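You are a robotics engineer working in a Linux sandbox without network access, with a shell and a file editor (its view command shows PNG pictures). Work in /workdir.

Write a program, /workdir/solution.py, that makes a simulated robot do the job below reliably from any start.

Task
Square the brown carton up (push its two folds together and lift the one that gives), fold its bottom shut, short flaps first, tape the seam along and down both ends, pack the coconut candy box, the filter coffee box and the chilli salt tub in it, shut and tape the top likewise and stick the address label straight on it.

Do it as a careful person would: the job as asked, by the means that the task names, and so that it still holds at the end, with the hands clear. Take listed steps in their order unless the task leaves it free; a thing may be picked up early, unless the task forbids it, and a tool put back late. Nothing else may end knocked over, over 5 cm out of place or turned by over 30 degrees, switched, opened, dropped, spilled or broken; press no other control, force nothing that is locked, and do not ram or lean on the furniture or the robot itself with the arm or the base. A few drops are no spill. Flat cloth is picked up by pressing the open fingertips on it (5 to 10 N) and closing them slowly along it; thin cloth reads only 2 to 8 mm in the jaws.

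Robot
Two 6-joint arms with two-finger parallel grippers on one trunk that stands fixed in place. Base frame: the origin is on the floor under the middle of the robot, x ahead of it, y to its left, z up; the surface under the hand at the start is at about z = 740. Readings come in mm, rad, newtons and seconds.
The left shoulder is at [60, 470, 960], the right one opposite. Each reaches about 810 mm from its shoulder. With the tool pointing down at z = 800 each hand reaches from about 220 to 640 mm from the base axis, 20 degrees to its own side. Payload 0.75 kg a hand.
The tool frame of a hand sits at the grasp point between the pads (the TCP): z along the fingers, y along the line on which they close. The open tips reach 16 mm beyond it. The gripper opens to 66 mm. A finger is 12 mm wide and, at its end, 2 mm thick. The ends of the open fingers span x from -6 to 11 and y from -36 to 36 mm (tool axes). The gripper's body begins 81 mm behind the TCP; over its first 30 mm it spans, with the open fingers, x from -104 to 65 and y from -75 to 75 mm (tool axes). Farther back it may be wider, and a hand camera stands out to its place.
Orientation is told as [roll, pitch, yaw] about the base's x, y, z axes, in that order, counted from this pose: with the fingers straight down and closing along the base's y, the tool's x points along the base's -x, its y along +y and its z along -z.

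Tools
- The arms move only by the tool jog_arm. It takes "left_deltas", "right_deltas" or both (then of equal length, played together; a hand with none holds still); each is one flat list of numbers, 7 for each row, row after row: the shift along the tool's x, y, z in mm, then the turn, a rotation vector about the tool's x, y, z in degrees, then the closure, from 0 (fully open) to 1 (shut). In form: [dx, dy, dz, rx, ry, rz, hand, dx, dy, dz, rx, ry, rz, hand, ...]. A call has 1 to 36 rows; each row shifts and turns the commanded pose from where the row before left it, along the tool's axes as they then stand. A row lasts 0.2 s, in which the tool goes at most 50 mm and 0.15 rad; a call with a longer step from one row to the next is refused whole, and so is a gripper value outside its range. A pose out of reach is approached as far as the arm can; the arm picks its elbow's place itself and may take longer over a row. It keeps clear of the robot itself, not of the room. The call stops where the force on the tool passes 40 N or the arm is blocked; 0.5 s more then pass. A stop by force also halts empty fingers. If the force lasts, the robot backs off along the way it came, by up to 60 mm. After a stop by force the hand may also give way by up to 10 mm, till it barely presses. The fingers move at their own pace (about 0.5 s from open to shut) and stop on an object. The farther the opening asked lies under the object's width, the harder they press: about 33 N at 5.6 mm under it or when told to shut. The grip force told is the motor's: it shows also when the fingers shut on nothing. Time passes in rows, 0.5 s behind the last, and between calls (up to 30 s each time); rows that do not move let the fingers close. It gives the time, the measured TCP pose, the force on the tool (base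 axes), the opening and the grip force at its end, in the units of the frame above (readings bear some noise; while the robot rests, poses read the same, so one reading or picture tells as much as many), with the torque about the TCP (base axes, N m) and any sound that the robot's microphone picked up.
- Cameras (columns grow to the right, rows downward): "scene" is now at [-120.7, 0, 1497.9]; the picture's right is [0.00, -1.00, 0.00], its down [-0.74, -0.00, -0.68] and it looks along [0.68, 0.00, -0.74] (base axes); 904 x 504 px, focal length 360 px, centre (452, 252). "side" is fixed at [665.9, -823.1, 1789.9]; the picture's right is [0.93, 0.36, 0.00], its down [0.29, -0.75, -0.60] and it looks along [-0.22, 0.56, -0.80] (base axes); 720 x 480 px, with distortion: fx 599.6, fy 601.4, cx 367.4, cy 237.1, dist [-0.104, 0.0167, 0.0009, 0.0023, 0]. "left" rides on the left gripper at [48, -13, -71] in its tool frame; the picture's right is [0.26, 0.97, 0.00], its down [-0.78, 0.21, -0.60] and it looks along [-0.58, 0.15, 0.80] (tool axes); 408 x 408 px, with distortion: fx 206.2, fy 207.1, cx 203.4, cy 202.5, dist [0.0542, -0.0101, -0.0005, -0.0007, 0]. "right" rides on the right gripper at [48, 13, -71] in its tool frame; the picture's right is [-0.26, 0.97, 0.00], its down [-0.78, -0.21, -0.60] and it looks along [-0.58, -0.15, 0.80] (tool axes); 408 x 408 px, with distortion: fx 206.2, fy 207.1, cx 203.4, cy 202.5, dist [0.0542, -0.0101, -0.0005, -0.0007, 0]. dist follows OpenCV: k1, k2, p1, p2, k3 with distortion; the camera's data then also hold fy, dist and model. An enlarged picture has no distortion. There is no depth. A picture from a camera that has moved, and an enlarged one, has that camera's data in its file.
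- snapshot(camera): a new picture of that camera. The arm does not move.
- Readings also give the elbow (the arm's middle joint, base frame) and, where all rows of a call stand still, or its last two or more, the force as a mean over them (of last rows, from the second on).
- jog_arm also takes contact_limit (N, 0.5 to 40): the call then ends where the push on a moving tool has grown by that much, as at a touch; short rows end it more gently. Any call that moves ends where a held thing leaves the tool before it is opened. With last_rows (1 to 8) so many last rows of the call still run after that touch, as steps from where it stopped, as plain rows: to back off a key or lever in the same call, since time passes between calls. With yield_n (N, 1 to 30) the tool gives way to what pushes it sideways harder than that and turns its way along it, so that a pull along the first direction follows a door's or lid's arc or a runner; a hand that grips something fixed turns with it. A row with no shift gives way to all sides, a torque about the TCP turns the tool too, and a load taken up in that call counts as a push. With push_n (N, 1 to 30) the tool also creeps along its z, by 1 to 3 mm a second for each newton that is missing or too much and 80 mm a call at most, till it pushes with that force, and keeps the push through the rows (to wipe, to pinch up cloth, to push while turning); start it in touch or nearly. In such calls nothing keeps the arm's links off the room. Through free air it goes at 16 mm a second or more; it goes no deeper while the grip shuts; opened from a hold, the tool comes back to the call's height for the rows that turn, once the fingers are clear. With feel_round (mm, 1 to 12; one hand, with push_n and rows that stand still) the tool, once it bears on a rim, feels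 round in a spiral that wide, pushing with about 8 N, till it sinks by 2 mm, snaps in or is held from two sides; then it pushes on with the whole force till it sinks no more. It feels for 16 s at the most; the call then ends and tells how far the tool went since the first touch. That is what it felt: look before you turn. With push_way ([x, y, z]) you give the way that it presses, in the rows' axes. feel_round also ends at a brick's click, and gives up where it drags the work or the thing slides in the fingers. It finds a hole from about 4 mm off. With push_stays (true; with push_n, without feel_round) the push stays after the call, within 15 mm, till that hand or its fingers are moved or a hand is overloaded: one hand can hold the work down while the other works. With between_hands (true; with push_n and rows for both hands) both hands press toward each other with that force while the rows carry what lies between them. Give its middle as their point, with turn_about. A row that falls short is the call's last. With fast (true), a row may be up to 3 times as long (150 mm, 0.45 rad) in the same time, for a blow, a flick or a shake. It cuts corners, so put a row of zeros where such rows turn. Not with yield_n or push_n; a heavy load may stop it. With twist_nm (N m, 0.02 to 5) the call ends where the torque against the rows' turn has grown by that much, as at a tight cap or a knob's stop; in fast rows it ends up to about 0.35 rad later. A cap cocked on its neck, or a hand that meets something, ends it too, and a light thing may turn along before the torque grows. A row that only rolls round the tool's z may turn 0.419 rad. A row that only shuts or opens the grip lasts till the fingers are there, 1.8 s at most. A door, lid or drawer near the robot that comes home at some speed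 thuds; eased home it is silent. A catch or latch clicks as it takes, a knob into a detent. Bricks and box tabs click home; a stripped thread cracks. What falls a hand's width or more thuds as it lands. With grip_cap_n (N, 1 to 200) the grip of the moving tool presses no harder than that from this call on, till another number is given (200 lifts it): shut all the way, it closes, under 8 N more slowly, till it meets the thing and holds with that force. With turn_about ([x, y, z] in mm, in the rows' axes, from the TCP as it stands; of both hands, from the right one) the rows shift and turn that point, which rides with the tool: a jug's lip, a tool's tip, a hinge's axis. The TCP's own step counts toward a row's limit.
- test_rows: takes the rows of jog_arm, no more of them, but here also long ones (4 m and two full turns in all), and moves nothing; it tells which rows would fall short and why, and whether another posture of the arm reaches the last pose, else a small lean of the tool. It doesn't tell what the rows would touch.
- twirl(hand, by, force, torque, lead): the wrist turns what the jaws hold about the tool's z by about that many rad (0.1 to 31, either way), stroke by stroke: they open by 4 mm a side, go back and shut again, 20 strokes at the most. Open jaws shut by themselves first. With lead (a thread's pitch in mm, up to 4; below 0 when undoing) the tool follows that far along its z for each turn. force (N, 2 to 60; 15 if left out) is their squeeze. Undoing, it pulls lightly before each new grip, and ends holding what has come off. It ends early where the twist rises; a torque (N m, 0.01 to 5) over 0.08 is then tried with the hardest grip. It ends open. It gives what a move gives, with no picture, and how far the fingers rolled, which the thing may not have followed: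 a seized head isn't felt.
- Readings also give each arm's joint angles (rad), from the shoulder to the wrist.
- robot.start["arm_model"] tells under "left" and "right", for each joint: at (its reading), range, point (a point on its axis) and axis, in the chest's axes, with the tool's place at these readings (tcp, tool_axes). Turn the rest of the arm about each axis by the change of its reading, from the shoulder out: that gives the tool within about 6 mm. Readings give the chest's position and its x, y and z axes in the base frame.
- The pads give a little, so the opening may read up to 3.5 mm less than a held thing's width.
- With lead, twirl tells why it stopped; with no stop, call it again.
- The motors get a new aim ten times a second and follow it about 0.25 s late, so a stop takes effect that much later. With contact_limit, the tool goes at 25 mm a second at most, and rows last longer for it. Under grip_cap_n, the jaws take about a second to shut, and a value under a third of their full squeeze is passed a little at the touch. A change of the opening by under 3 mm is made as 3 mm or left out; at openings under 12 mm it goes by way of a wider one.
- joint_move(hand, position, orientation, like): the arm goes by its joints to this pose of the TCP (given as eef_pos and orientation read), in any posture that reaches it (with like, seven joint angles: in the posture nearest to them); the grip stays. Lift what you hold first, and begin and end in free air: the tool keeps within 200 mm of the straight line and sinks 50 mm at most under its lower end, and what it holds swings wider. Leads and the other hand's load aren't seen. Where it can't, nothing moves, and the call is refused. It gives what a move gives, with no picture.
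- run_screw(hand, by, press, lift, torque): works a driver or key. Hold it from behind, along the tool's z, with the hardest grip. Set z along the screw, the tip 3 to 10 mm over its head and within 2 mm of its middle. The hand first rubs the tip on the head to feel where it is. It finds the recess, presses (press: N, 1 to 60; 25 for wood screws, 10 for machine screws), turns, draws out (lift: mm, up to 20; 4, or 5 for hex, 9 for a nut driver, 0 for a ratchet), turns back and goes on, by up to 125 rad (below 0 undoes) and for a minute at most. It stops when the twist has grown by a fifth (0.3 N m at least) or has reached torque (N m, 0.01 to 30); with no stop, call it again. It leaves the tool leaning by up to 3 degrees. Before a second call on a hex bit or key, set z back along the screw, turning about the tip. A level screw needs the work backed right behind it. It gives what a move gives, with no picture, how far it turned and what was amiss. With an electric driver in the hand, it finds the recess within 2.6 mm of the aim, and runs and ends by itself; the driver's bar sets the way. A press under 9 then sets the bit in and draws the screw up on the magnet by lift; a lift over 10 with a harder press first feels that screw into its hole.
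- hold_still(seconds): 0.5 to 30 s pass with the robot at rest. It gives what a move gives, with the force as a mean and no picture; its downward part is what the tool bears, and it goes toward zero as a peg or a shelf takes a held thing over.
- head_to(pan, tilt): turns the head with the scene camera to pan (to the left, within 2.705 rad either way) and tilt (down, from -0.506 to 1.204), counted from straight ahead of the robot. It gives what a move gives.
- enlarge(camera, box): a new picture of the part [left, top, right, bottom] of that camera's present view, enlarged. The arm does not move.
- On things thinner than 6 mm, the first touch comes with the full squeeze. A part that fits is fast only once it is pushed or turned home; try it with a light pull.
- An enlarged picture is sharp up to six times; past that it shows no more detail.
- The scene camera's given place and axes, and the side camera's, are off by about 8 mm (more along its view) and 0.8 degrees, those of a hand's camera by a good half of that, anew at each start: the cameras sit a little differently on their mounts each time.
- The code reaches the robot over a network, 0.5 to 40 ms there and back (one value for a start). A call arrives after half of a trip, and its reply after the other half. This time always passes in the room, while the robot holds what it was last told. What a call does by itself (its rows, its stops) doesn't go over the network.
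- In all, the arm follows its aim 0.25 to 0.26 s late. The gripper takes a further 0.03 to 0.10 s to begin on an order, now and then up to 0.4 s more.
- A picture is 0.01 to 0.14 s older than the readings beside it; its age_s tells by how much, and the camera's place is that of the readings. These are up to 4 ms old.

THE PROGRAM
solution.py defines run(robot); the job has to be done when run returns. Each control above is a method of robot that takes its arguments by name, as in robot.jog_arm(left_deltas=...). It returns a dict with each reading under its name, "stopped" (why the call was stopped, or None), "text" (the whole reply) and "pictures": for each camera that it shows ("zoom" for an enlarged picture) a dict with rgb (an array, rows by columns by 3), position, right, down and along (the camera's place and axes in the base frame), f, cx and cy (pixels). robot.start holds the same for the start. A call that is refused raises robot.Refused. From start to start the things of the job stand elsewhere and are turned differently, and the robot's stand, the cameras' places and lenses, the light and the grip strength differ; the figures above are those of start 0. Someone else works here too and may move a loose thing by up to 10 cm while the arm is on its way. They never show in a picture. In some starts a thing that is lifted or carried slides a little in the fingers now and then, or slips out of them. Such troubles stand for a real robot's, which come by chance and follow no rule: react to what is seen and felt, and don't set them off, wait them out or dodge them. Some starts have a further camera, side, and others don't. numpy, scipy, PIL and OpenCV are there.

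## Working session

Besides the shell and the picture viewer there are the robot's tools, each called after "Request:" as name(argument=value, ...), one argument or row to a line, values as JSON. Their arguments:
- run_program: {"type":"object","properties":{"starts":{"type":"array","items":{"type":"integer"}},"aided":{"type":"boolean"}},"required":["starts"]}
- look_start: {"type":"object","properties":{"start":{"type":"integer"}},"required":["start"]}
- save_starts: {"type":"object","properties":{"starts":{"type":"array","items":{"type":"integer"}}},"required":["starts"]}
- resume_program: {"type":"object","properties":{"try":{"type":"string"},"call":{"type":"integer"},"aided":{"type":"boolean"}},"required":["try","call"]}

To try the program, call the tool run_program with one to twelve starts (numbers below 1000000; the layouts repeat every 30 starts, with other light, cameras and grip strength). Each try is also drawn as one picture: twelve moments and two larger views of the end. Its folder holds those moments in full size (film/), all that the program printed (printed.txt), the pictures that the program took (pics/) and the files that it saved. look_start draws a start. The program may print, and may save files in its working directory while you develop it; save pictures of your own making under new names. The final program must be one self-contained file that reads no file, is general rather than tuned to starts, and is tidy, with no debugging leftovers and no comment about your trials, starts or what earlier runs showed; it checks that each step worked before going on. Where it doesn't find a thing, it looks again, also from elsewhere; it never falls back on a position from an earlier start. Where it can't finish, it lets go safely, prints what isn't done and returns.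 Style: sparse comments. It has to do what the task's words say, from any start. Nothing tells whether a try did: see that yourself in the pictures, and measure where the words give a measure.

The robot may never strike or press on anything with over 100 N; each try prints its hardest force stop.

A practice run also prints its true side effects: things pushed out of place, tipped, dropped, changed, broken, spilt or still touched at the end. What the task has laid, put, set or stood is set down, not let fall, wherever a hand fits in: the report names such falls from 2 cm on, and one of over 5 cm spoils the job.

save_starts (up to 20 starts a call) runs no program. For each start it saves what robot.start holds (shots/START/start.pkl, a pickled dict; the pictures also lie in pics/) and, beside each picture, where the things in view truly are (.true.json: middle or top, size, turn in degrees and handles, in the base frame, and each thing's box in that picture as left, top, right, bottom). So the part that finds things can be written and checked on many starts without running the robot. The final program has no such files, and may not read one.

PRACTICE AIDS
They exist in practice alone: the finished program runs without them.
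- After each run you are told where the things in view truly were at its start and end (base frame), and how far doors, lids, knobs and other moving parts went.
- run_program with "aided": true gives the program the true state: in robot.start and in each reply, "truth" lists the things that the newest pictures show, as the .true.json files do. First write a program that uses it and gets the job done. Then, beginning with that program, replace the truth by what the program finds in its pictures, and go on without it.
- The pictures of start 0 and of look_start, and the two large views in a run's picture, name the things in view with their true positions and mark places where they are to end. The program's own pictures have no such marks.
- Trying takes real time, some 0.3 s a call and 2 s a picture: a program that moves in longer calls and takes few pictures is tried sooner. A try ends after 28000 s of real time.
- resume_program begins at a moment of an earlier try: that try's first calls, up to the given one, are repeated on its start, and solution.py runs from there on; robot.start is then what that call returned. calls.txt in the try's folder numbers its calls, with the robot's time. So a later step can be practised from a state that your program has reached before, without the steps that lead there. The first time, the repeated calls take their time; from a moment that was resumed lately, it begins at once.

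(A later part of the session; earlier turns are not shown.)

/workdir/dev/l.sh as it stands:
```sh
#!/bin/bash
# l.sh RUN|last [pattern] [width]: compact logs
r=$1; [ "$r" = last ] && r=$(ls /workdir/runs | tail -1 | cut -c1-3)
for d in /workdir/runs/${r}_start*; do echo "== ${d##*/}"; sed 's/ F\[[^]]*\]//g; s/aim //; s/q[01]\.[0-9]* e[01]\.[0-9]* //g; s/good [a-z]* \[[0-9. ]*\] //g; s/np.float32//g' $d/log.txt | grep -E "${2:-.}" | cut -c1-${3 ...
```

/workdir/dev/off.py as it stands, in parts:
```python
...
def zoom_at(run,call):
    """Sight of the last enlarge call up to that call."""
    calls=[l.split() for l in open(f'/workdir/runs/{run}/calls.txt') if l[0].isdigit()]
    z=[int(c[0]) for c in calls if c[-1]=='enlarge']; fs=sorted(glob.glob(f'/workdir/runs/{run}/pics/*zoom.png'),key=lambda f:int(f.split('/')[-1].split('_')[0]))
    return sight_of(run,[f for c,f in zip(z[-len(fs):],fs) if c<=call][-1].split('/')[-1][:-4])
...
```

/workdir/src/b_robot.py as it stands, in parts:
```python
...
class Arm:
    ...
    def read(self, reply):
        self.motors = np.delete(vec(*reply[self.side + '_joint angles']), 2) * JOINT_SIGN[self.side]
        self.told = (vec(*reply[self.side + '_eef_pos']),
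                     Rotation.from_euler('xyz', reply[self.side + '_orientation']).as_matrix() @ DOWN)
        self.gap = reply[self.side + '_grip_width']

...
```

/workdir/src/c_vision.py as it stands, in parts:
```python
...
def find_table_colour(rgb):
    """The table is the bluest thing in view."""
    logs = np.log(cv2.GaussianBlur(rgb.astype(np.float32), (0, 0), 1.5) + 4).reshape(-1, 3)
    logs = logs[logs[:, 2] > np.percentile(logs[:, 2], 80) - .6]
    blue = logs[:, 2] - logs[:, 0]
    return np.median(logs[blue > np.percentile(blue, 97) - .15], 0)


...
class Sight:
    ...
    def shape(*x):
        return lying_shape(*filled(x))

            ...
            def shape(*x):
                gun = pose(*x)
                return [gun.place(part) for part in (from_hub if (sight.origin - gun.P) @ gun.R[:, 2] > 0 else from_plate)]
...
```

Request:
run_program(
  starts=[2,13,17,20,27,10],
  aided=true,
)

```text
start 2: the program ran to its end; ended at 472 s after 380 calls; force stops 0; side effects: parcel gun is still touched; picture: runs/095_start2/film.png
truly, at the start (base frame, mm): brown carton middle [408.0, -171.0, 742.0], turned -75.0 degrees; coconut candy box middle [336.0, 39.0, 757.0], turned 159.0 degrees; brown carton inside top [365.0, -182.0, 823.0], turned -75.0 degrees; filter coffee box middle [336.0, 148.0, 760.0], turned -160.0 degrees; chilli salt tub middle [367.0, 297.0, 763.0], turned 79.0 degrees; address label middle [566.0, 101.0, 815.0], turned -111.0 degrees; brown carton left bottom flap middle [316.0, -164.0, 748.0], turned to 0.0 degrees (shut 90.0, open 0.0); brown carton front bottom flap middle [320.0, -194.0, 742.0], turned to 0.0 degrees (shut 90.0, open 0.0); brown carton left wall middle [400.0, -142.0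, 748.0], turned to 2.0 degrees (shut 90.0, open 0.0); brown carton back bottom flap middle [361.0, -349.0, 751.0], turned to 0.0 degrees (shut 90.0, open 0.0); brown carton back wall middle [449.0, -325.0, 751.0], turned to 178.0 degrees (shut 90.0, open 0.0); brown carton left top flap middle [485.0, -119.0, 748.0], turned to 0.0 degrees (shut 90.0, open 0.0); brown carton right bottom flap middle [372.0, -377.0, 745.0], turned to -0.0 degrees (shut 90.0, open 0.0); brown carton front top flap middle [496.0, -148.0, 742.0], turned to 0.0 degrees (shut 90.0, open 0.0); brown carton right wall middle [457.0, -355.0, 745.0], turned to 2.0 degrees (shut 90.0, open 0.0); brown carton back top flap middle [537.0, -302.0, 751.0], turned to 0.0 degrees (shut 90.0, open 0.0)
truly, at the end (base frame, mm): brown carton middle [292.0, -214.0, 871.0], turned -91.0 degrees; coconut candy box middle [336.0, 42.0, 757.0], turned 161.0 degrees; brown carton inside top [374.0, -216.0, 916.0], turned -91.0 degrees; filter coffee box middle [336.0, 148.0, 760.0], turned -160.0 degrees; chilli salt tub middle [367.0, 297.0, 763.0], turned 79.0 degrees; address label middle [566.0, 101.0, 815.0], turned -111.0 degrees; brown carton right bottom flap middle [373.0, -287.0, 915.0], turned to 94.5 degrees (shut 90.0, open 0.0); brown carton right wall middle [373.0, -328.0, 871.0], turned to 89.6 degrees (shut 90.0, open 0.0); brown carton back bottom flap middle [423.0, -217.0, 947.0], turned to 53.1 degrees (shut 90.0, open 0.0); brown carton front bottom flap middle [325.0, -215.0, 947.0], turned to 52.4 degrees (shut 90.0, open 0.0); red tape gun middle [293.0, -445.0, 797.0], turned -45.0 degrees; brown carton back wall middle [456.0, -217.0, 871.0], turned to 90.4 degrees (shut 90.0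, open 0.0); brown carton right top flap middle [373.0, -328.0, 784.0], turned to -0.0 degrees (shut 90.0, open 0.0); brown carton left bottom flap middle [375.0, -145.0, 920.0], turned to 87.5 degrees (shut 90.0, open 0.0)
truly, parts that move: brown carton left bottom flap turns from 90 (shut) to 0 (open) degrees: 0 at the start, 0 to 106.7 on the way, 87.5 at the end; brown carton front bottom flap turns from 90 (shut) to 0 (open) degrees: 0 at the start, 0 to 90.3 on the way, 52.4 at the end; brown carton left wall turns from 90 (shut) to 0 (open) degrees: 2 at the start, 2 to 135 on the way, 89.6 at the end; brown carton back bottom flap turns from 90 (shut) to 0 (open) degrees: 0 at the start, 0 to 90.8 on the way, 53.1 at the end; brown carton back wall turns from 90 (shut) to 0 (open) degrees: 178 at the start, 45 to 178 on the way, 90.4 at the end; brown carton left top flap turns from 90 (shut) to 0 (open) degrees: 0 at the start, 0 to 0 on the way, 0 at the end; brown carton right bottom flap turns from 90 (shut) to 0 (open) degrees: -0 at the start, -0 to 157.4 on the way, 94.5 at the end; brown carton front top flap turns from 90 (shut) to 0 (open) degrees: 0 at the start, -0.8 to 0.8 on the way, 0.5 at the end
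Trouble taping the bottom: the tape gun has slipped out of the fingers.
Trouble taping the bottom: a pose is out of reach.
Trouble taping the bottom: a pose is out of reach.
Trouble taping the bottom: a pose is out of reach.
Trouble taping the bottom: a pose is out of reach.
Trouble taping the bottom: a pose is out of reach.
Not done: taping the bottom, putting the tape gun down, turning the carton upright, packing the goods, folding the top shut, taping the top, sticking the label on, putting the tape gun back.

start 13: the program ran to its end; ended at 441 s after 368 calls; force stops 0; side effects: parcel gun is still touched; picture: runs/095_start13/film.png
truly, at the start (base frame, mm): brown carton middle [317.0, -172.0, 742.0], turned -91.0 degrees; coconut candy box middle [488.0, 19.0, 757.0], turned -22.0 degrees; brown carton inside top [273.0, -171.0, 823.0], turned -91.0 degrees; filter coffee box middle [253.0, 222.0, 760.0], turned 152.0 degrees; chilli salt tub middle [305.0, 68.0, 763.0], turned 34.0 degrees; address label middle [471.0, 181.0, 815.0], turned -80.0 degrees; brown carton left top flap middle [405.0, -143.0, 748.0], turned to 0.0 degrees (shut 90.0, open 0.0); brown carton front top flap middle [409.0, -174.0, 742.0], turned to 0.0 degrees (shut 90.0, open 0.0); brown carton left wall middle [318.0, -142.0, 748.0], turned to 2.0 degrees (shut 90.0, open 0.0); brown carton back top flap middle [406.0, -334.0, 751.0], turned to 0.0 degrees (shut 90.0, open 0.0); brown carton left bottom flap middle [231.0, -140.0, 748.0], turned to 0.0 degrees (shut 90.0, open 0.0); brown carton back wall middle [314.0, -332.0, 751.0], turned to 178.0 degrees (shut 90.0, open 0.0); brown carton front bottom flap middle [226.0, -170.0, 742.0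], turned to 0.0 degrees (shut 90.0, open 0.0); brown carton right top flap middle [401.0, -364.0, 745.0], turned to -0.0 degrees (shut 90.0, open 0.0); brown carton right wall middle [314.0, -362.0, 745.0], turned to 2.0 degrees (shut 90.0, open 0.0); label feeder middle [496.0, 185.0, 777.0], turned -80.0 degrees
truly, at the end (base frame, mm): brown carton middle [279.0, -212.0, 871.0], turned -88.0 degrees; coconut candy box middle [488.0, 19.0, 757.0], turned -22.0 degrees; brown carton inside top [361.0, -209.0, 916.0], turned -88.0 degrees; filter coffee box middle [253.0, 222.0, 760.0], turned 152.0 degrees; chilli salt tub middle [305.0, 68.0, 763.0], turned 34.0 degrees; address label middle [471.0, 181.0, 815.0], turned -80.0 degrees; brown carton right bottom flap middle [363.0, -280.0, 916.0], turned to 92.5 degrees (shut 90.0, open 0.0); brown carton right wall middle [365.0, -320.0, 871.0], turned to 89.9 degrees (shut 90.0, open 0.0); brown carton back bottom flap middle [410.0, -207.0, 947.0], turned to 52.9 degrees (shut 90.0, open 0.0); brown carton front bottom flap middle [311.0, -210.0, 947.0], turned to 52.6 degrees (shut 90.0, open 0.0); red tape gun middle [279.0, -444.0, 796.0], turned -58.0 degrees; brown carton back wall middle [443.0, -206.0, 871.0], turned to 90.1 degrees (shut 90.0, open 0.0)
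truly, parts that move: brown carton left top flap turns from 90 (shut) to 0 (open) degrees: 0 at the start, 0 to 0 on the way, -0 at the end; brown carton front top flap turns from 90 (shut) to 0 (open) degrees: 0 at the start, -1.1 to 0.9 on the way, 0.3 at the end; brown carton left wall turns from 90 (shut) to 0 (open) degrees: 2 at the start, 2 to 135 on the way, 89.9 at the end; brown carton back top flap turns from 90 (shut) to 0 (open) degrees: 0 at the start, -0.4 to 1.8 on the way, 1.1 at the end; brown carton left bottom flap turns from 90 (shut) to 0 (open) degrees: 0 at the start, 0 to 106.6 on the way, 87.3 at the end; brown carton back wall turns from 90 (shut) to 0 (open) degrees: 178 at the start, 45 to 178 on the way, 90.1 at the end; brown carton front bottom flap turns from 90 (shut) to 0 (open) degrees: 0 at the start, 0 to 90.3 on the way, 52.6 at the end; brown carton right top flap turns from 90 (shut) to 0 (open) degrees: -0 at the start, -0 to -0 on the way, 0 at the end
Trouble taping the bottom: the tape gun has slipped out of the fingers.
Trouble taping the bottom: a pose is out of reach.
Trouble taping the bottom: a pose is out of reach.
Trouble taping the bottom: a pose is out of reach.
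Trouble taping the bottom: a pose is out of reach.
Trouble taping the bottom: a pose is out of reach.
Not done: taping the bottom, putting the tape gun down, turning the carton upright, packing the goods, folding the top shut, taping the top, sticking the label on, putting the tape gun back.

start 17: the program ran to its end; ended at 694 s after 598 calls; force stops 1, the hardest at 58 N; side effects: none; picture: runs/095_start17/film.png
truly, at the start (base frame, mm): brown carton middle [408.0, -176.0, 742.0], turned -78.0 degrees; coconut candy box middle [555.0, 61.0, 757.0], turned -11.0 degrees; brown carton inside top [365.0, -186.0, 823.0], turned -78.0 degrees; filter coffee box middle [400.0, 81.0, 760.0], turned 79.0 degrees; chilli salt tub middle [388.0, 233.0, 763.0], turned 100.0 degrees; address label middle [572.0, 192.0, 815.0], turned -102.0 degrees; brown carton left wall middle [402.0, -147.0, 748.0], turned to 2.0 degrees (shut 90.0, open 0.0); brown carton left bottom flap middle [316.0, -165.0, 748.0], turned to 0.0 degrees (shut 90.0, open 0.0); brown carton front bottom flap middle [319.0, -195.0, 742.0], turned to 0.0 degrees (shut 90.0, open 0.0); brown carton left top flap middle [488.0, -129.0, 748.0], turned to 0.0 degrees (shut 90.0, open 0.0); brown carton front top flap middle [498.0, -157.0, 742.0], turned to 0.0 degrees (shut 90.0, open 0.0); brown carton back wall middle [441.0, -333.0, 751.0], turned to 178.0 degrees (shut 90.0, open 0.0); brown carton back bottom flap middle [352.0, -352.0, 751.0], turned to 0.0 degrees (shut 90.0, open 0.0); brown carton back top flap middle [531.0, -314.0, 751.0], turned to 0.0 degrees (shut 90.0, open 0.0); label feeder middle [598.0, 187.0, 777.0], turned -102.0 degrees; red tape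 gun middle [533.0, -502.0, 769.0], turned 28.0 degrees
truly, at the end (base frame, mm): brown carton middle [357.0, -382.0, 854.0], turned -178.0 degrees; coconut candy box middle [377.0, -20.0, 757.0], turned 0.0 degrees; filter coffee box middle [400.0, 81.0, 760.0], turned 79.0 degrees; chilli salt tub middle [388.0, 233.0, 763.0], turned 100.0 degrees; address label middle [572.0, 192.0, 815.0], turned -102.0 degrees; brown carton right wall middle [273.0, -386.0, 965.0], turned to 89.0 degrees (shut 90.0, open 0.0); brown carton right bottom flap middle [275.0, -431.0, 925.0], turned to 91.4 degrees (shut 90.0, open 0.0); brown carton right top flap middle [270.0, -298.0, 966.0], turned to -0.7 degrees (shut 90.0, open 0.0); brown carton front bottom flap middle [318.0, -434.0, 853.0], turned to 90.2 degrees (shut 90.0, open 0.0); brown carton back bottom flap middle [236.0, -438.0, 854.0], turned to 90.1 degrees (shut 90.0, open 0.0); brown carton back wall middle [193.0, -388.0, 853.0], turned to 91.0 degrees (shut 90.0, open 0.0); brown carton front top flap middle [335.0, -296.0, 853.0], turned to 26.3 degrees (shut 90.0, open 0.0); brown carton back top flap middle [191.0, -297.0, 853.0], turned to 1.3 degrees (shut 90.0, open 0.0); brown carton left bottom flap middle [278.0, -432.0, 782.0], turned to 90.0 degrees (shut 90.0, open 0.0); brown carton left wall middle [277.0, -385.0, 742.0], turned to 89.0 degrees (shut 90.0, open 0.0); brown carton left top flap middle [274.0, -298.0, 743.0], turned to 1.1 degrees (shut 90.0, open 0.0)
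truly, parts that move: brown carton left wall turns from 90 (shut) to 0 (open) degrees: 2 at the start, 2 to 135 on the way, 89 at the end; brown carton left bottom flap turns from 90 (shut) to 0 (open) degrees: 0 at the start, 0 to 105.9 on the way, 90 at the end; brown carton front bottom flap turns from 90 (shut) to 0 (open) degrees: 0 at the start, 0 to 90.4 on the way, 90.2 at the end; brown carton left top flap turns from 90 (shut) to 0 (open) degrees: 0 at the start, 0 to 2.2 on the way, 1.1 at the end; brown carton front top flap turns from 90 (shut) to 0 (open) degrees: 0 at the start, -1.4 to 29.8 on the way, 26.3 at the end; brown carton back wall turns from 90 (shut) to 0 (open) degrees: 178 at the start, 45 to 178 on the way, 91 at the end; brown carton back bottom flap turns from 90 (shut) to 0 (open) degrees: 0 at the start, 0 to 90.8 on the way, 90.1 at the end; brown carton back top flap turns from 90 (shut) to 0 (open) degrees: 0 at the start, -0.4 to 1.5 on the way, 1.3 at the end
Trouble taping the bottom: the tape gun is not back in its place.
Trouble taping the bottom: the tape does not cover the seam and both ends.
Trouble packing the goods: stopped in row 16 (right hand): the force on the tool passed its limit at 58 N (the readings are from after the stop); the commanded pose is now the measured one.
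Trouble packing the goods: the left arm has no way through [[182.0, -266.0, 882.0], [211.0, -286.0, 802.0], [230.0, -299.0, 802.0], [230.0, -299.0, 810.0], [291.0, -192.0, 810.0], [365.0, -108.0, 810.0], [365.0, -50.0, 872.0]].
Trouble packing the goods: the left arm has no way through [[144.0, -313.0, 882.0], [177.0, -325.0, 802.0], [198.0, -333.0, 802.0], [198.0, -333.0, 810.0], [270.0, -204.0, 810.0], [365.0, -108.0, 810.0], [365.0, -50.0, 872.0]].
Trouble packing the goods: the left arm has no way through [[143.0, -317.0, 882.0], [176.0, -328.0, 802.0], [198.0, -336.0, 802.0], [198.0, -336.0, 810.0], [269.0, -205.0, 810.0], [365.0, -108.0, 810.0], [365.0, -50.0, 872.0]].
Trouble packing the goods: the left arm has no way through [[146.0, -314.0, 882.0], [179.0, -326.0, 802.0], [200.0, -334.0, 802.0], [200.0, -334.0, 810.0], [271.0, -204.0, 810.0], [365.0, -108.0, 810.0], [365.0, -50.0, 872.0]].
Trouble packing the goods: the left arm has no way through [[144.0, -318.0, 882.0], [177.0, -329.0, 802.0], [199.0, -337.0, 802.0], [199.0, -337.0, 810.0], [270.0, -205.0, 810.0], [365.0, -108.0, 810.0], [365.0, -50.0, 872.0]].
Not done: packing the goods, folding the top shut, taping the top, sticking the label on, putting the tape gun back.

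start 20: the program ran to its end; ended at 845 s after 724 calls; force stops 0; side effects: parcel gun is still touched; picture: runs/095_start20/film.png
truly, at the start (base frame, mm): brown carton middle [354.0, -7.0, 742.0], turned -80.0 degrees; coconut candy box middle [364.0, 169.0, 757.0], turned 8.0 degrees; brown carton inside top [311.0, -15.0, 823.0], turned -80.0 degrees; filter coffee box middle [436.0, 292.0, 760.0], turned 129.0 degrees; chilli salt tub middle [524.0, 111.0, 763.0], turned 138.0 degrees; address label middle [643.0, 207.0, 815.0], turned -98.0 degrees; brown carton left wall middle [349.0, 23.0, 748.0], turned to 2.0 degrees (shut 90.0, open 0.0); brown carton left bottom flap middle [263.0, 7.0, 748.0], turned to 0.0 degrees (shut 90.0, open 0.0); brown carton front bottom flap middle [265.0, -23.0, 742.0], turned to 0.0 degrees (shut 90.0, open 0.0); brown carton back wall middle [383.0, -164.0, 751.0], turned to 178.0 degrees (shut 90.0, open 0.0); brown carton back bottom flap middle [293.0, -181.0, 751.0], turned to 0.0 degrees (shut 90.0, open 0.0); brown carton left top flap middle [435.0, 38.0, 748.0], turned to 0.0 degrees (shut 90.0, open 0.0); brown carton front top flap middle [444.0, 9.0, 742.0], turned to 0.0 degrees (shut 90.0, open 0.0); brown carton back top flap middle [473.0, -148.0, 751.0], turned to 0.0 degrees (shut 90.0, open 0.0); label feeder middle [669.0, 203.0, 777.0], turned -98.0 degrees; leaflet middle [702.0, -138.0, 873.0], turned -90.0 degrees
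truly, at the end (base frame, mm): brown carton middle [449.0, -216.0, 792.0], turned -92.0 degrees; coconut candy box middle [385.0, -162.0, 764.0], turned -2.0 degrees; brown carton inside top [368.0, -214.0, 748.0], turned -92.0 degrees; filter coffee box middle [402.0, -222.0, 765.0], turned -2.0 degrees; chilli salt tub middle [317.0, -213.0, 766.0], turned -12.0 degrees; address label middle [643.0, 207.0, 815.0], turned -98.0 degrees; brown carton right top flap middle [366.0, -284.0, 840.0], turned to 88.9 degrees (shut 90.0, open 0.0); brown carton front top flap middle [417.0, -215.0, 867.0], turned to 53.3 degrees (shut 90.0, open 0.0); red tape gun middle [255.0, -419.0, 805.0], turned -43.0 degrees; brown carton back top flap middle [318.0, -210.0, 868.0], turned to 52.5 degrees (shut 90.0, open 0.0); brown carton right wall middle [364.0, -324.0, 792.0], turned to 90.5 degrees (shut 90.0, open 0.0)
truly, parts that move: brown carton left wall turns from 90 (shut) to 0 (open) degrees: 2 at the start, 2 to 135 on the way, 90.5 at the end; brown carton left bottom flap turns from 90 (shut) to 0 (open) degrees: 0 at the start, 0 to 108.1 on the way, 89.7 at the end; brown carton front bottom flap turns from 90 (shut) to 0 (open) degrees: 0 at the start, 0 to 90.3 on the way, 90 at the end; brown carton back wall turns from 90 (shut) to 0 (open) degrees: 178 at the start, 45 to 178 on the way, 89.5 at the end; brown carton back bottom flap turns from 90 (shut) to 0 (open) degrees: 0 at the start, 0 to 90.5 on the way, 90 at the end; brown carton left top flap turns from 90 (shut) to 0 (open) degrees: 0 at the start, 0 to 106.1 on the way, 87.7 at the end; brown carton front top flap turns from 90 (shut) to 0 (open) degrees: 0 at the start, -1.7 to 90.3 on the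 way, 53.3 at the end; brown carton back top flap turns from 90 (shut) to 0 (open) degrees: 0 at the start, -0.3 to 90.3 on the way, 52.5 at the end
Trouble taping the top: the tape gun has slipped out of the fingers.
Trouble taping the top: the tape gun is not seen.
Trouble taping the top: a pose is out of reach.
Trouble taping the top: a pose is out of reach.
Trouble taping the top: a pose is out of reach.
Trouble taping the top: a pose is out of reach.
Not done: taping the top, sticking the label on, putting the tape gun back.

start 27: the program ran to its end; ended at 440 s after 418 calls; force stops 0; side effects: none; picture: runs/095_start27/film.png
truly, at the start (base frame, mm): brown carton middle [351.0, -158.0, 742.0], turned -84.0 degrees; coconut candy box middle [317.0, 57.0, 757.0], turned -12.0 degrees; brown carton inside top [307.0, -163.0, 823.0], turned -84.0 degrees; filter coffee box middle [333.0, 348.0, 760.0], turned -7.0 degrees; chilli salt tub middle [297.0, 253.0, 763.0], turned -5.0 degrees; address label middle [457.0, 79.0, 815.0], turned -91.0 degrees; brown carton left wall middle [348.0, -128.0, 748.0], turned to 2.0 degrees (shut 90.0, open 0.0); brown carton back wall middle [368.0, -317.0, 751.0], turned to 178.0 degrees (shut 90.0, open 0.0); brown carton front top flap middle [442.0, -148.0, 742.0], turned to 0.0 degrees (shut 90.0, open 0.0); brown carton left top flap middle [435.0, -119.0, 748.0], turned to 0.0 degrees (shut 90.0, open 0.0); brown carton left bottom flap middle [261.0, -138.0, 748.0], turned to 0.0 degrees (shut 90.0, open 0.0); brown carton front bottom flap middle [260.0, -168.0, 742.0], turned to 0.0 degrees (shut 90.0, open 0.0); brown carton back top flap middle [459.0, -307.0, 751.0], turned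 to 0.0 degrees (shut 90.0, open 0.0); brown carton back bottom flap middle [278.0, -327.0, 751.0], turned to 0.0 degrees (shut 90.0, open 0.0); brown carton right wall middle [372.0, -347.0, 745.0], turned to 2.0 degrees (shut 90.0, open 0.0); brown carton right top flap middle [459.0, -337.0, 745.0], turned to -0.0 degrees (shut 90.0, open 0.0)
truly, at the end (base frame, mm): brown carton middle [290.0, -218.0, 871.0], turned -92.0 degrees; coconut candy box middle [317.0, 57.0, 757.0], turned -12.0 degrees; brown carton inside top [372.0, -221.0, 916.0], turned -92.0 degrees; filter coffee box middle [333.0, 348.0, 760.0], turned -7.0 degrees; chilli salt tub middle [297.0, 257.0, 763.0], turned -4.0 degrees; address label middle [457.0, 79.0, 815.0], turned -91.0 degrees; brown carton right bottom flap middle [369.0, -291.0, 914.0], turned to 95.9 degrees (shut 90.0, open 0.0); brown carton right wall middle [368.0, -332.0, 871.0], turned to 90.6 degrees (shut 90.0, open 0.0); brown carton front bottom flap middle [331.0, -219.0, 922.0], turned to 90.3 degrees (shut 90.0, open 0.0); brown carton back bottom flap middle [413.0, -221.0, 922.0], turned to 90.3 degrees (shut 90.0, open 0.0); brown carton right top flap middle [367.0, -332.0, 784.0], turned to 0.0 degrees (shut 90.0, open 0.0); brown carton back wall middle [454.0, -222.0, 871.0], turned to 89.4 degrees (shut 90.0, open 0.0); brown carton left bottom flap middle [375.0, -149.0, 918.0], turned to 90.0 degrees (shut 90.0, open 0.0)
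truly, parts that move: brown carton left wall turns from 90 (shut) to 0 (open) degrees: 2 at the start, 2 to 135 on the way, 90.6 at the end; brown carton back wall turns from 90 (shut) to 0 (open) degrees: 178 at the start, 45 to 178 on the way, 89.4 at the end; brown carton front top flap turns from 90 (shut) to 0 (open) degrees: 0 at the start, -0.8 to 1.6 on the way, -0.2 at the end; brown carton left top flap turns from 90 (shut) to 0 (open) degrees: 0 at the start, 0 to 0.5 on the way, 0.5 at the end; brown carton left bottom flap turns from 90 (shut) to 0 (open) degrees: 0 at the start, 0 to 109 on the way, 90 at the end; brown carton front bottom flap turns from 90 (shut) to 0 (open) degrees: 0 at the start, 0 to 90.3 on the way, 90.3 at the end; brown carton back top flap turns from 90 (shut) to 0 (open) degrees: 0 at the start, -0.8 to 2 on the way, 1.4 at the end; brown carton back bottom flap turns from 90 (shut) to 0 (open) degrees: 0 at the start, 0 to 90.7 on the way, 90.3 at the end
Trouble taping the bottom: the tape gun has slipped out of the fingers.
Trouble taping the bottom: the tape gun is not seen.
Trouble taping the bottom: the tape gun is not seen.
Trouble taping the bottom: the tape gun is not seen.
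Trouble taping the bottom: the tape gun is not seen.
Trouble taping the bottom: the tape gun is not seen.
Not done: taping the bottom, putting the tape gun down, turning the carton upright, packing the goods, folding the top shut, taping the top, sticking the label on, putting the tape gun back.

start 10: the program ran to its end; ended at 398 s after 385 calls; force stops 0; side effects: parcel gun on the floor; picture: runs/095_start10/film.png
truly, at the start (base frame, mm): brown carton middle [450.0, -70.0, 742.0], turned -90.0 degrees; coconut candy box middle [433.0, 153.0, 757.0], turned 78.0 degrees; brown carton inside top [405.0, -70.0, 823.0], turned -90.0 degrees; filter coffee box middle [309.0, 340.0, 760.0], turned -100.0 degrees; chilli salt tub middle [482.0, 348.0, 763.0], turned 55.0 degrees; address label middle [555.0, 210.0, 815.0], turned -90.0 degrees; brown carton left bottom flap middle [363.0, -40.0, 748.0], turned to 0.0 degrees (shut 90.0, open 0.0); brown carton front bottom flap middle [359.0, -70.0, 742.0], turned to 0.0 degrees (shut 90.0, open 0.0); brown carton left wall middle [450.0, -40.0, 748.0], turned to 2.0 degrees (shut 90.0, open 0.0); brown carton back bottom flap middle [359.0, -230.0, 751.0], turned to 0.0 degrees (shut 90.0, open 0.0); brown carton back wall middle [450.0, -230.0, 751.0], turned to 178.0 degrees (shut 90.0, open 0.0); brown carton right bottom flap middle [363.0, -260.0, 745.0], turned to -0.0 degrees (shut 90.0, open 0.0); brown carton right wall middle [450.0, -260.0, 745.0], turned to 2.0 degrees (shut 90.0, open 0.0); brown carton left top flap middle [537.0, -40.0, 748.0], turned to 0.0 degrees (shut 90.0, open 0.0); brown carton front top flap middle [541.0, -70.0, 742.0], turned to 0.0 degrees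 (shut 90.0, open 0.0); label feeder middle [581.0, 210.0, 777.0], turned -90.0 degrees
truly, at the end (base frame, mm): brown carton middle [285.0, -220.0, 871.0], turned -86.0 degrees; coconut candy box middle [433.0, 153.0, 757.0], turned 78.0 degrees; brown carton inside top [367.0, -214.0, 916.0], turned -86.0 degrees; filter coffee box middle [309.0, 340.0, 760.0], turned -100.0 degrees; chilli salt tub middle [482.0, 348.0, 763.0], turned 55.0 degrees; address label middle [555.0, 210.0, 815.0], turned -90.0 degrees; brown carton right bottom flap middle [372.0, -285.0, 916.0], turned to 92.6 degrees (shut 90.0, open 0.0); brown carton back bottom flap middle [416.0, -211.0, 947.0], turned to 53.1 degrees (shut 90.0, open 0.0); brown carton right wall middle [375.0, -326.0, 871.0], turned to 89.9 degrees (shut 90.0, open 0.0); brown carton front bottom flap middle [317.0, -218.0, 947.0], turned to 52.4 degrees (shut 90.0, open 0.0); brown carton back wall middle [449.0, -209.0, 871.0], turned to 90.1 degrees (shut 90.0, open 0.0); brown carton left bottom flap middle [362.0, -143.0, 920.0], turned to 87.3 degrees (shut 90.0, open 0.0); brown carton right top flap middle [375.0, -326.0, 784.0], turned to 0.0 degrees (shut 90.0, open 0.0)
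truly, parts that move: brown carton left bottom flap turns from 90 (shut) to 0 (open) degrees: 0 at the start, 0 to 106.8 on the way, 87.3 at the end; brown carton front bottom flap turns from 90 (shut) to 0 (open) degrees: 0 at the start, 0 to 90.3 on the way, 52.4 at the end; brown carton left wall turns from 90 (shut) to 0 (open) degrees: 2 at the start, 2 to 135 on the way, 89.9 at the end; brown carton back bottom flap turns from 90 (shut) to 0 (open) degrees: 0 at the start, 0 to 90.5 on the way, 53.1 at the end; brown carton back wall turns from 90 (shut) to 0 (open) degrees: 178 at the start, 45 to 178 on the way, 90.1 at the end; brown carton right bottom flap turns from 90 (shut) to 0 (open) degrees: -0 at the start, -0 to 156.3 on the way, 92.6 at the end; brown carton right wall turns from 90 (shut) to 0 (open) degrees: 2 at the start, 2 to 135 on the way, 89.9 at the end; brown carton left top flap turns from 90 (shut) to 0 (open) degrees: 0 at the start, 0 to 0 on the way, -0 at the end
Trouble taping the bottom: the tape gun is not seen in the hand.
While letting go: the tape gun has slipped out of the fingers
Trouble taping the bottom: the tape gun is not seen.
Trouble taping the bottom: the tape gun is not seen.
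Trouble taping the bottom: the tape gun is not seen.
Trouble taping the bottom: the tape gun is not seen.
Trouble taping the bottom: the tape gun is not seen.
Not done: taping the bottom, putting the tape gun down, turning the carton upright, packing the goods, folding the top shut, taping the top, sticking the label on, putting the tape gun back.
```

```bash
cd /workdir && dev/l.sh 095 'DROP|TRUE|gun room|FAILED|SHORT|STOP|^back|laid' 190 | awk '!seen[$0]++' | cut -c1-190 | awk '/^==/{n=0} n++<16'
```

```text
== 095_start10
STOP 186 stopped in row 3 (right hand): the held thing left the tool; the commanded pose is now the measured one
STOP 187 stopped in row 2 (right hand): the held thing left the tool; the commanded pose is now the measured one
gun room 96 [0 0 1]
DROP at [363 -507 1023]
  FAILED call 227 t 290 l [2 -2 3] w66 r [0 -2 3] w37 | true [373 -220 871] 1.0 tilt 90 wall 90.5 bot [90, 90, 90, 93] top [2, 0, -1, 0] ['tape:1686', 'take_gun:1529', 'see_held_gun:1422']
TRUE 259 none None
  FAILED call 260 t 315 l [-3 -2 4] w66 r [3 -2 -8] w0 | true [372 -219 871] 1.0 tilt 90 wall 90.0 bot [90, 90, 90, 93] top [1, 0, 0, 0] ['tape:1686', 'take_gun:1495', 'find_gun_to_take:1474
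TRUE 289 none None
  FAILED call 290 t 334 l [-1 -1 3] w66 r [2 -1 -9] w0 | true [371 -218 871] 2.0 tilt 90 wall 90.0 bot [90, 90, 90, 93] top [1, 0, 0, 0] ['tape:1686', 'take_gun:1495', 'find_gun_to_take:1474
TRUE 319 none None
  FAILED call 320 t 354 l [-1 -3 3] w66 r [2 0 -9] w0 | true [368 -216 871] 3.0 tilt 90 wall 89.9 bot [90, 90, 90, 93] top [1, 0, 0, 0] ['tape:1686', 'take_gun:1495', 'find_gun_to_take:1474'
TRUE 349 none None
  FAILED call 350 t 373 l [-1 -2 3] w66 r [1 0 -8] w0 | true [368 -216 871] 3.0 tilt 90 wall 90.0 bot [90, 90, 90, 93] top [1, 0, 0, 0] ['tape:1686', 'take_gun:1495', 'find_gun_to_take:1474'
TRUE 379 none None
  FAILED call 380 t 392 l [1 -1 3] w66 r [1 0 -8] w0 | true [368 -215 871] 4.0 tilt 90 wall 90.0 bot [90, 90, 90, 93] top [1, 0, 0, 0] ['tape:1686', 'take_gun:1495', 'find_gun_to_take:1474']
== 095_start13
gun room 196 [0 0 1]
DROP at [349 -524 853]
  FAILED call 236 t 303 l [4 0 3] w66 r [5 8 14] w0 | true [366 -214 871] -1.0 tilt 90 wall 91.2 bot [90, 90, 90, 93] top [2, 0, -1, 0] ['tape:1688', 'tack:1622', 'hover:1585']
TRUE 256 none [290.8 -454.9 766]
gun room 16 [0 0 -1]
SHORT 261 : row 4 (row 4: the arm would meet the robot's body; short by 21.0 mm and 0.0 rad)
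  FAILED call 261 t 329 l [-2 -2 2] w66 r [0 0 0] w58 | true [367 -214 871] -1.0 tilt 90 wall 90.8 bot [90, 90, 90, 93] top [1, 0, 0, 0] ['tape:1686', 'take_gun:1519', 'go:275']
TRUE 281 none [289.3 -454.4 766]
gun room 17 [0 0 -1]
SHORT 286 : row 3 (row 3: the arm would meet the robot's body; short by 3.0 mm and 0.0 rad)
  FAILED call 286 t 355 l [-2 -2 2] w66 r [0 0 0] w58 | true [366 -212 871] 0.0 tilt 90 wall 90.5 bot [90, 90, 90, 92] top [1, 0, 0, 0] ['tape:1686', 'take_gun:1519', 'go:275']
TRUE 306 none [290.2 -454.1 766]
SHORT 311 : row 4 (row 4: the arm would meet the robot's body; short by 19.0 mm and 0.0 rad)
  FAILED call 311 t 380 l [-1 -2 3] w66 r [0 0 0] w58 | true [364 -211 871] 0.0 tilt 90 wall 90.1 bot [90, 90, 90, 92] top [1, 0, 0, 0] ['tape:1686', 'take_gun:1519', 'go:275']
TRUE 331 none [291.6 -454.8 766]
== 095_start17
STOP 185 stopped in row 3 (right hand): the held thing left the tool; the commanded pose is now the measured one
gun room 136 [0 0 1]
DROP at [363 -196 972]
laid l [6 -1 -10] w0 r [3 1 2] w22 [566 -481 770]
back [34.73 19.87 0] -0.4999999999999858
  FAILED call 311 t 398 l [6 -1 -10] w0 r [0 0 -1] w50 | true [364 -190 871] -3.0 tilt 90 wall 91.7 bot [90, 90, 90, 96] top [1, 0, 0, 0] ['tape:1691', 'put_gun_back:1561']
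  FAILED call 328 t 412 l [-1 -1 0] w66 r [0 0 -1] w66 | true [364 -190 871] -3.0 tilt 90 wall 91.7 bot [90, 90, 90, 96] top [1, 0, 0, 0] ['tape:1694']
TRUE 369 none [567.1 -479.6 769]
gun room 120 [0 0 1]
laid l [5 -2 -9] w0 r [3 1 3] w22 [531 -502 771]
back [0 -1.546 0] -0.7499999999999716
STOP 537 stopped in row 16 (right hand): the force on the tool passed its limit at 58 N (the readings are from after the stop); the command
  FAILED call 542 t 668 l [2 -1 -6] w62 r [-2 4 1] w62 | true [275 -386 854] -88.0 tilt 91 wall 89.0 bot [90, 90, 90, 91] top [1, 1, 26, -1] ['pack_next:1913', 'put_in:1849', 'go:275']
  FAILED call 575 t 688 l [2 -1 -6] w62 r [2 1 -5] w66 | true [275 -386 854] -88.0 tilt 91 wall 89.0 bot [90, 90, 90, 91] top [1, 1, 26, -1] ['centred:1242', 'set_back:1220', 'enter:415']
  FAILED call 580 t 688 l [2 -1 -6] w62 r [2 1 -5] w66 | true [275 -386 854] -88.0 tilt 91 wall 89.0 bot [90, 90, 90, 91] top [1, 1, 26, -1] ['centred:1242', 'set_back:1220', 'enter:415']
== 095_start2
gun room 166 [0 0 1]
DROP at [362 -528 819]
  FAILED call 236 t 304 l [3 -2 2] w66 r [2 6 11] w0 | true [376 -220 871] -2.0 tilt 90 wall 90.5 bot [90, 90, 90, 95] top [1, 0, 0, 0] ['tape:1688', 'tack:1622', 'hover:1585']
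TRUE 256 none [348.3 -436.7 827]
gun room 21 [-0.7 -0.7 0]
TRUE 266 none [295.6 -453.7 769]
gun room 25 [0 0 1]
SHORT 271 : row 3 (row 3: the arm would meet the robot's body; short by 18.0 mm and 0.0 rad)
  FAILED call 271 t 347 l [-2 -2 3] w66 r [0 0 0] w58 | true [376 -219 871] -2.0 tilt 90 wall 90.1 bot [90, 90, 90, 95] top [1, 0, 0, 0] ['tape:1686', 'take_gun:1519', 'go:275']
TRUE 292 none [298.5 -454.7 769]
gun room 23 [0 0 1]
SHORT 297 : row 3 (row 3: the arm would meet the robot's body; short by 9.0 mm and 0.0 rad)
  FAILED call 297 t 376 l [-3 -3 1] w66 r [0 0 0] w58 | true [376 -218 871] -2.0 tilt 90 wall 89.8 bot [90, 90, 90, 94] top [1, 0, 0, 0] ['tape:1686', 'take_gun:1519', 'go:275']
TRUE 317 none [190.3 -374 789]
gun room 27 [0.4 -0.9 0]
== 095_start20
gun room 82 [0 0 1]
DROP at [370 -219 952]
laid l [4 0 -10] w0 r [5 0 0] w22 [573 -464 769]
back [12.71 4.482 0] -0.5
gun room 88 [0 0 1]
DROP at [358 -398 886]
  FAILED call 577 t 687 l [4 -1 2] w66 r [1 6 10] w0 ['thud'] | true [368 -213 792] -2.0 tilt 90 wall 90.5 bot [90, 90, 90, 90] top [90, 90, 90, 90] ['tape:1688', 'tack:1622', 'hover:1585']
TRUE 597 none [284.2 -349.1 827]
gun room 7 [-0.7 -0.7 0]
TRUE 618 none None
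  FAILED call 619 t 732 l [-1 -2 1] w66 r [0 -2 -7] w0 | true [368 -213 792] -2.0 tilt 90 wall 90.5 bot [90, 90, 90, 90] top [90, 90, 90, 90] ['tape:1686', 'take_gun:1495', 'find_gun_to_take
TRUE 637 none [256.5 -415.2 827]
gun room 35 [-0.7 -0.7 0]
SHORT 642 : row 18 (row 18: the arm would meet the robot's body; short by 10.0 mm and 0.0 rad)
  FAILED call 642 t 756 l [-1 -2 1] w66 r [0 0 0] w0 | true [368 -213 792] -2.0 tilt 90 wall 90.5 bot [90, 90, 90, 90] top [90, 90, 90, 90] ['tape:1686', 'take_gun:1495', 'find_gun_to_take:1
== 095_start27
STOP 184 stopped in row 3 (right hand): the held thing left the tool; the commanded pose is now the measured one
gun room 110 [0 0 1]
DROP at [371 -102 859]
  FAILED call 261 t 333 l [12 8 -2] w0 r [9 -25 3] w0 ['thud'] | true [372 -220 871] -2.0 tilt 90 wall 90.6 bot [90, 90, 90, 96] top [1, 0, 0, 0] ['tape:1689', 'run_tape:1649', 'stroke:1597'
TRUE 292 none None
  FAILED call 293 t 359 l [-2 -3 4] w66 r [2 1 -4] w0 | true [372 -220 871] -2.0 tilt 90 wall 90.6 bot [90, 90, 90, 96] top [1, 0, 0, 0] ['tape:1686', 'take_gun:1495', 'find_gun_to_take:1474
TRUE 322 none None
  FAILED call 323 t 378 l [-1 -2 3] w66 r [1 1 -4] w0 | true [372 -220 871] -2.0 tilt 90 wall 90.6 bot [90, 90, 90, 96] top [1, 0, 0, 0] ['tape:1686', 'take_gun:1495', 'find_gun_to_take:1474
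TRUE 352 none None
  FAILED call 353 t 397 l [-4 -3 3] w66 r [1 1 -4] w0 | true [372 -220 871] -2.0 tilt 90 wall 90.6 bot [90, 90, 90, 96] top [1, 0, 0, 0] ['tape:1686', 'take_gun:1495', 'find_gun_to_take:1474
TRUE 382 none None
  FAILED call 383 t 416 l [-1 -2 3] w66 r [0 0 -3] w0 | true [372 -220 871] -2.0 tilt 90 wall 90.6 bot [90, 90, 90, 96] top [1, 0, 0, 0] ['tape:1686', 'take_gun:1495', 'find_gun_to_take:1474
TRUE 412 none None
  FAILED call 413 t 435 l [-3 -3 3] w66 r [0 0 -3] w0 | true [372 -220 871] -2.0 tilt 90 wall 90.6 bot [90, 90, 90, 96] top [1, 0, 0, 0] ['tape:1686', 'take_gun:1495', 'find_gun_to_take:1474
```

```bash
cd /workdir && sed 's/q[01]\.[0-9]* e[01]\.[0-9]* //g; s/good [a-z]* \[[0-9. ]*\] //g; s/np.float32//g; s/aim //' runs/095_start17/log.txt | awk '/MARK turn_over/{p=1} p' | head -24 | cut -c1-200; ls runs/095_start17/*.png
```

```text
MARK turn_over 485 t 601
box [364.5 -219.5 0.8] 0.97 0.93 | true [363 -220 792] 2.0 tilt 90 wall 91.7 bot [90, 90, 90, 92] top [0, 0, 0, 0]
close left green [-6.5 -1] 1.5 0.79 | good [-1 -1 0] yaw -1 tilt 0
gripped (0, 70, 0) l [-3 1 -6] F[-3 2 4] w50 r [3 -1 -8] F[2 0 -2] w58
close left green [3.5 -0.5] -1.0 0.76 | good [-1 1 0] yaw 0 tilt 0
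carried l [-4 0 -3] F[0 0 2] w50 r [3 -1 -8] F[1 -1 0] w58 | good [-2 -2 1] yaw -1 tilt 1 | true [363 -220 792] 2.0 tilt
box [365 -219 0.8] 0.97 0.93 | true [363 -220 792] 2.0 tilt 90 wall 91.7 bot [90, 90, 90, 92] top [0, 0, 0, 0]
close right green [2.5 4.5] 0.0 1.0 | good [-2 -1 0] yaw 0 tilt 0
gripped (0, 65, 14) l [2 -1 -6] F[4 -2 2] w62 r [-3 -1 -5] F[-2 -2 4] w50
close right green [-0.2 4.5] 0.0 1.0 | good [-2 -1 0] yaw 0 tilt 0
box [317 -315 30.8] 0.88 0.96 | true [304 -316 871] -61.0 tilt 104 wall 91.7 bot [90, 90, 90, 91] top [1, 1, 26, 0]
box [315 -314 30.8] 0.88 0.98 | true [304 -316 871] -61.0 tilt 104 wall 91.7 bot [90, 90, 90, 91] top [1, 1, 26, 0]
STOP 537 stopped in row 16 (right hand): the force on the tool passed its limit at 58 N (the readings are from after the stop); the command
carried l [2 -1 -6] F[2 1 3] w62 r [-2 3 1] F[-1 -3 3] w50 | good [-13 151 -9] yaw 0 tilt 7 | true [275 -386 854] -88.0 ti
Trouble packing the goods: stopped in row 16 (right hand): the force on the tool passed its limit at 58 N (the readings are from after the stop); the commanded pose is now the measured one.
  FAILED call 542 t 668 l [2 -1 -6] F[2 0 2] w62 r [-2 4 1] F[1 1 3] w62 | true [275 -386 854] -88.0 tilt 91 wall 89.0 bot [90, 90, 90, 91] top [1, 1, 26, -1] ['pack_next:1913', 'put_in:1849', 'go:275
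box [294.5 -368 10.8] 0.83 0.95 | true [275 -386 854] -88.0 tilt 91 wall 89.0 bot [90, 90, 90, 91] top [1, 1, 26, -1]
box [283 -376 22.8] 0.88 0.93 | true [275 -386 854] -88.0 tilt 91 wall 89.0 bot [90, 90, 90, 91] top [1, 1, 26, -1]
box [278 -382 25.8] 0.98 0.9 | true [275 -386 854] -88.0 tilt 91 wall 89.0 bot [90, 90, 90, 91] top [1, 1, 26, -1]
inside green 0 [5500] | good [246 283 -37] yaw -26 tilt 0
box [306 -368 2.8] 0.81 0.97 | true [275 -386 854] -88.0 tilt 91 wall 89.0 bot [90, 90, 90, 91] top [1, 1, 26, -1]
box [302 -367 5.8] 0.82 0.97 | true [275 -386 854] -88.0 tilt 91 wall 89.0 bot [90, 90, 90, 91] top [1, 1, 26, -1]
box [322.5 -361.5 56] 0.95 0.97 | true [275 -386 854] -88.0 tilt 91 wall 89.0 bot [90, 90, 90, 91] top [1, 1, 26, -1]
Trouble packing the goods: the left arm has no way through [[182.0, -266.0, 882.0], [211.0, -286.0, 802.0], [230.0, -299.0, 802.0], [230.0, -299.0, 810.0], [291.0, -192.0, 810.0], [365.0, -108.0, 810.
runs/095_start17/fail312c.png
runs/095_start17/fail312i.png
runs/095_start17/fail329c.png
runs/095_start17/fail329i.png
runs/095_start17/fail543c.png
runs/095_start17/fail543i.png
runs/095_start17/fail576c.png
runs/095_start17/fail576i.png
runs/095_start17/fail581c.png
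runs/095_start17/fail581i.png
runs/095_start17/fail586c.png
runs/095_start17/fail586i.png
runs/095_start17/fail591c.png
runs/095_start17/fail591i.png
runs/095_start17/fail596c.png
runs/095_start17/fail596i.png
runs/095_start17/film.png
runs/095_start17/in562.png
runs/095_start17/none369c.png
```

```bash
cd /workdir && grep -n "" runs/095_start17/calls.txt | sed -n '525,545p' | cut -c1-100; ls runs/095_start17/pics | tail -60 | grep png | tr '\n' ' '; python3 - <<'EOF'
exec(open('dev/off.py').read())
run='095_start17'
ims=[]
for c in (520,528,531,534,535,536):
    s=zoom_at(run,c); ims.append(cv2.resize(s.rgb,(460,int(460*s.rgb.shape[0]/s.rgb.shape[1])),interpolation=cv2.INTER_AREA))
h=max(i.shape[0] for i in ims); ims=[np.pad(i,((0,h-i.shape[0]),(0,0),(0,0))) for i in ims]
Image.fromarray(np.vstack([np.hstack(ims[:3]),np.hstack(ims[3:])])).save('v/a.png')
EOF
```

```text
525:525 643.0 s enlarge
526:526 643.1 s snapshot
527:527 644.6 s jog_arm
528:528 645.6 s jog_arm
529:529 648.1 s jog_arm
530:530 648.2 s enlarge
531:531 648.2 s snapshot
532:532 652.8 s jog_arm
533:533 652.8 s enlarge
534:534 653.2 s snapshot
535:535 653.3 s enlarge
536:536 653.8 s snapshot
537:537 657.4 s jog_arm
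538:538 665.1 s jog_arm
539:539 666.1 s jog_arm
540:540 666.1 s snapshot
541:541 666.2 s snapshot
542:542 667.5 s jog_arm
543:543 667.6 s snapshot
544:544 667.6 s enlarge
545:545 668.0 s enlarge
591_scene.png 592_zoom.png 593_scene.png 595_scene.png 596_zoom.png 597_scene.png 599_scene.png 600_scene.png 601_zoom.png 602_zoom.png 603_zoom.png 604_scene.png 605_scene.png 606_zoom.png 607_zoom.png 608_zoom.png 609_scene.png 610_scene.png 611_zoom.png 612_zoom.png 613_zoom.png 614_scene.png 615_scene.png 616_zoom.png 617_zoom.png 618_zoom.png 619_scene.png 620_scene.png 621_zoom.png 622_zoom.png 
```

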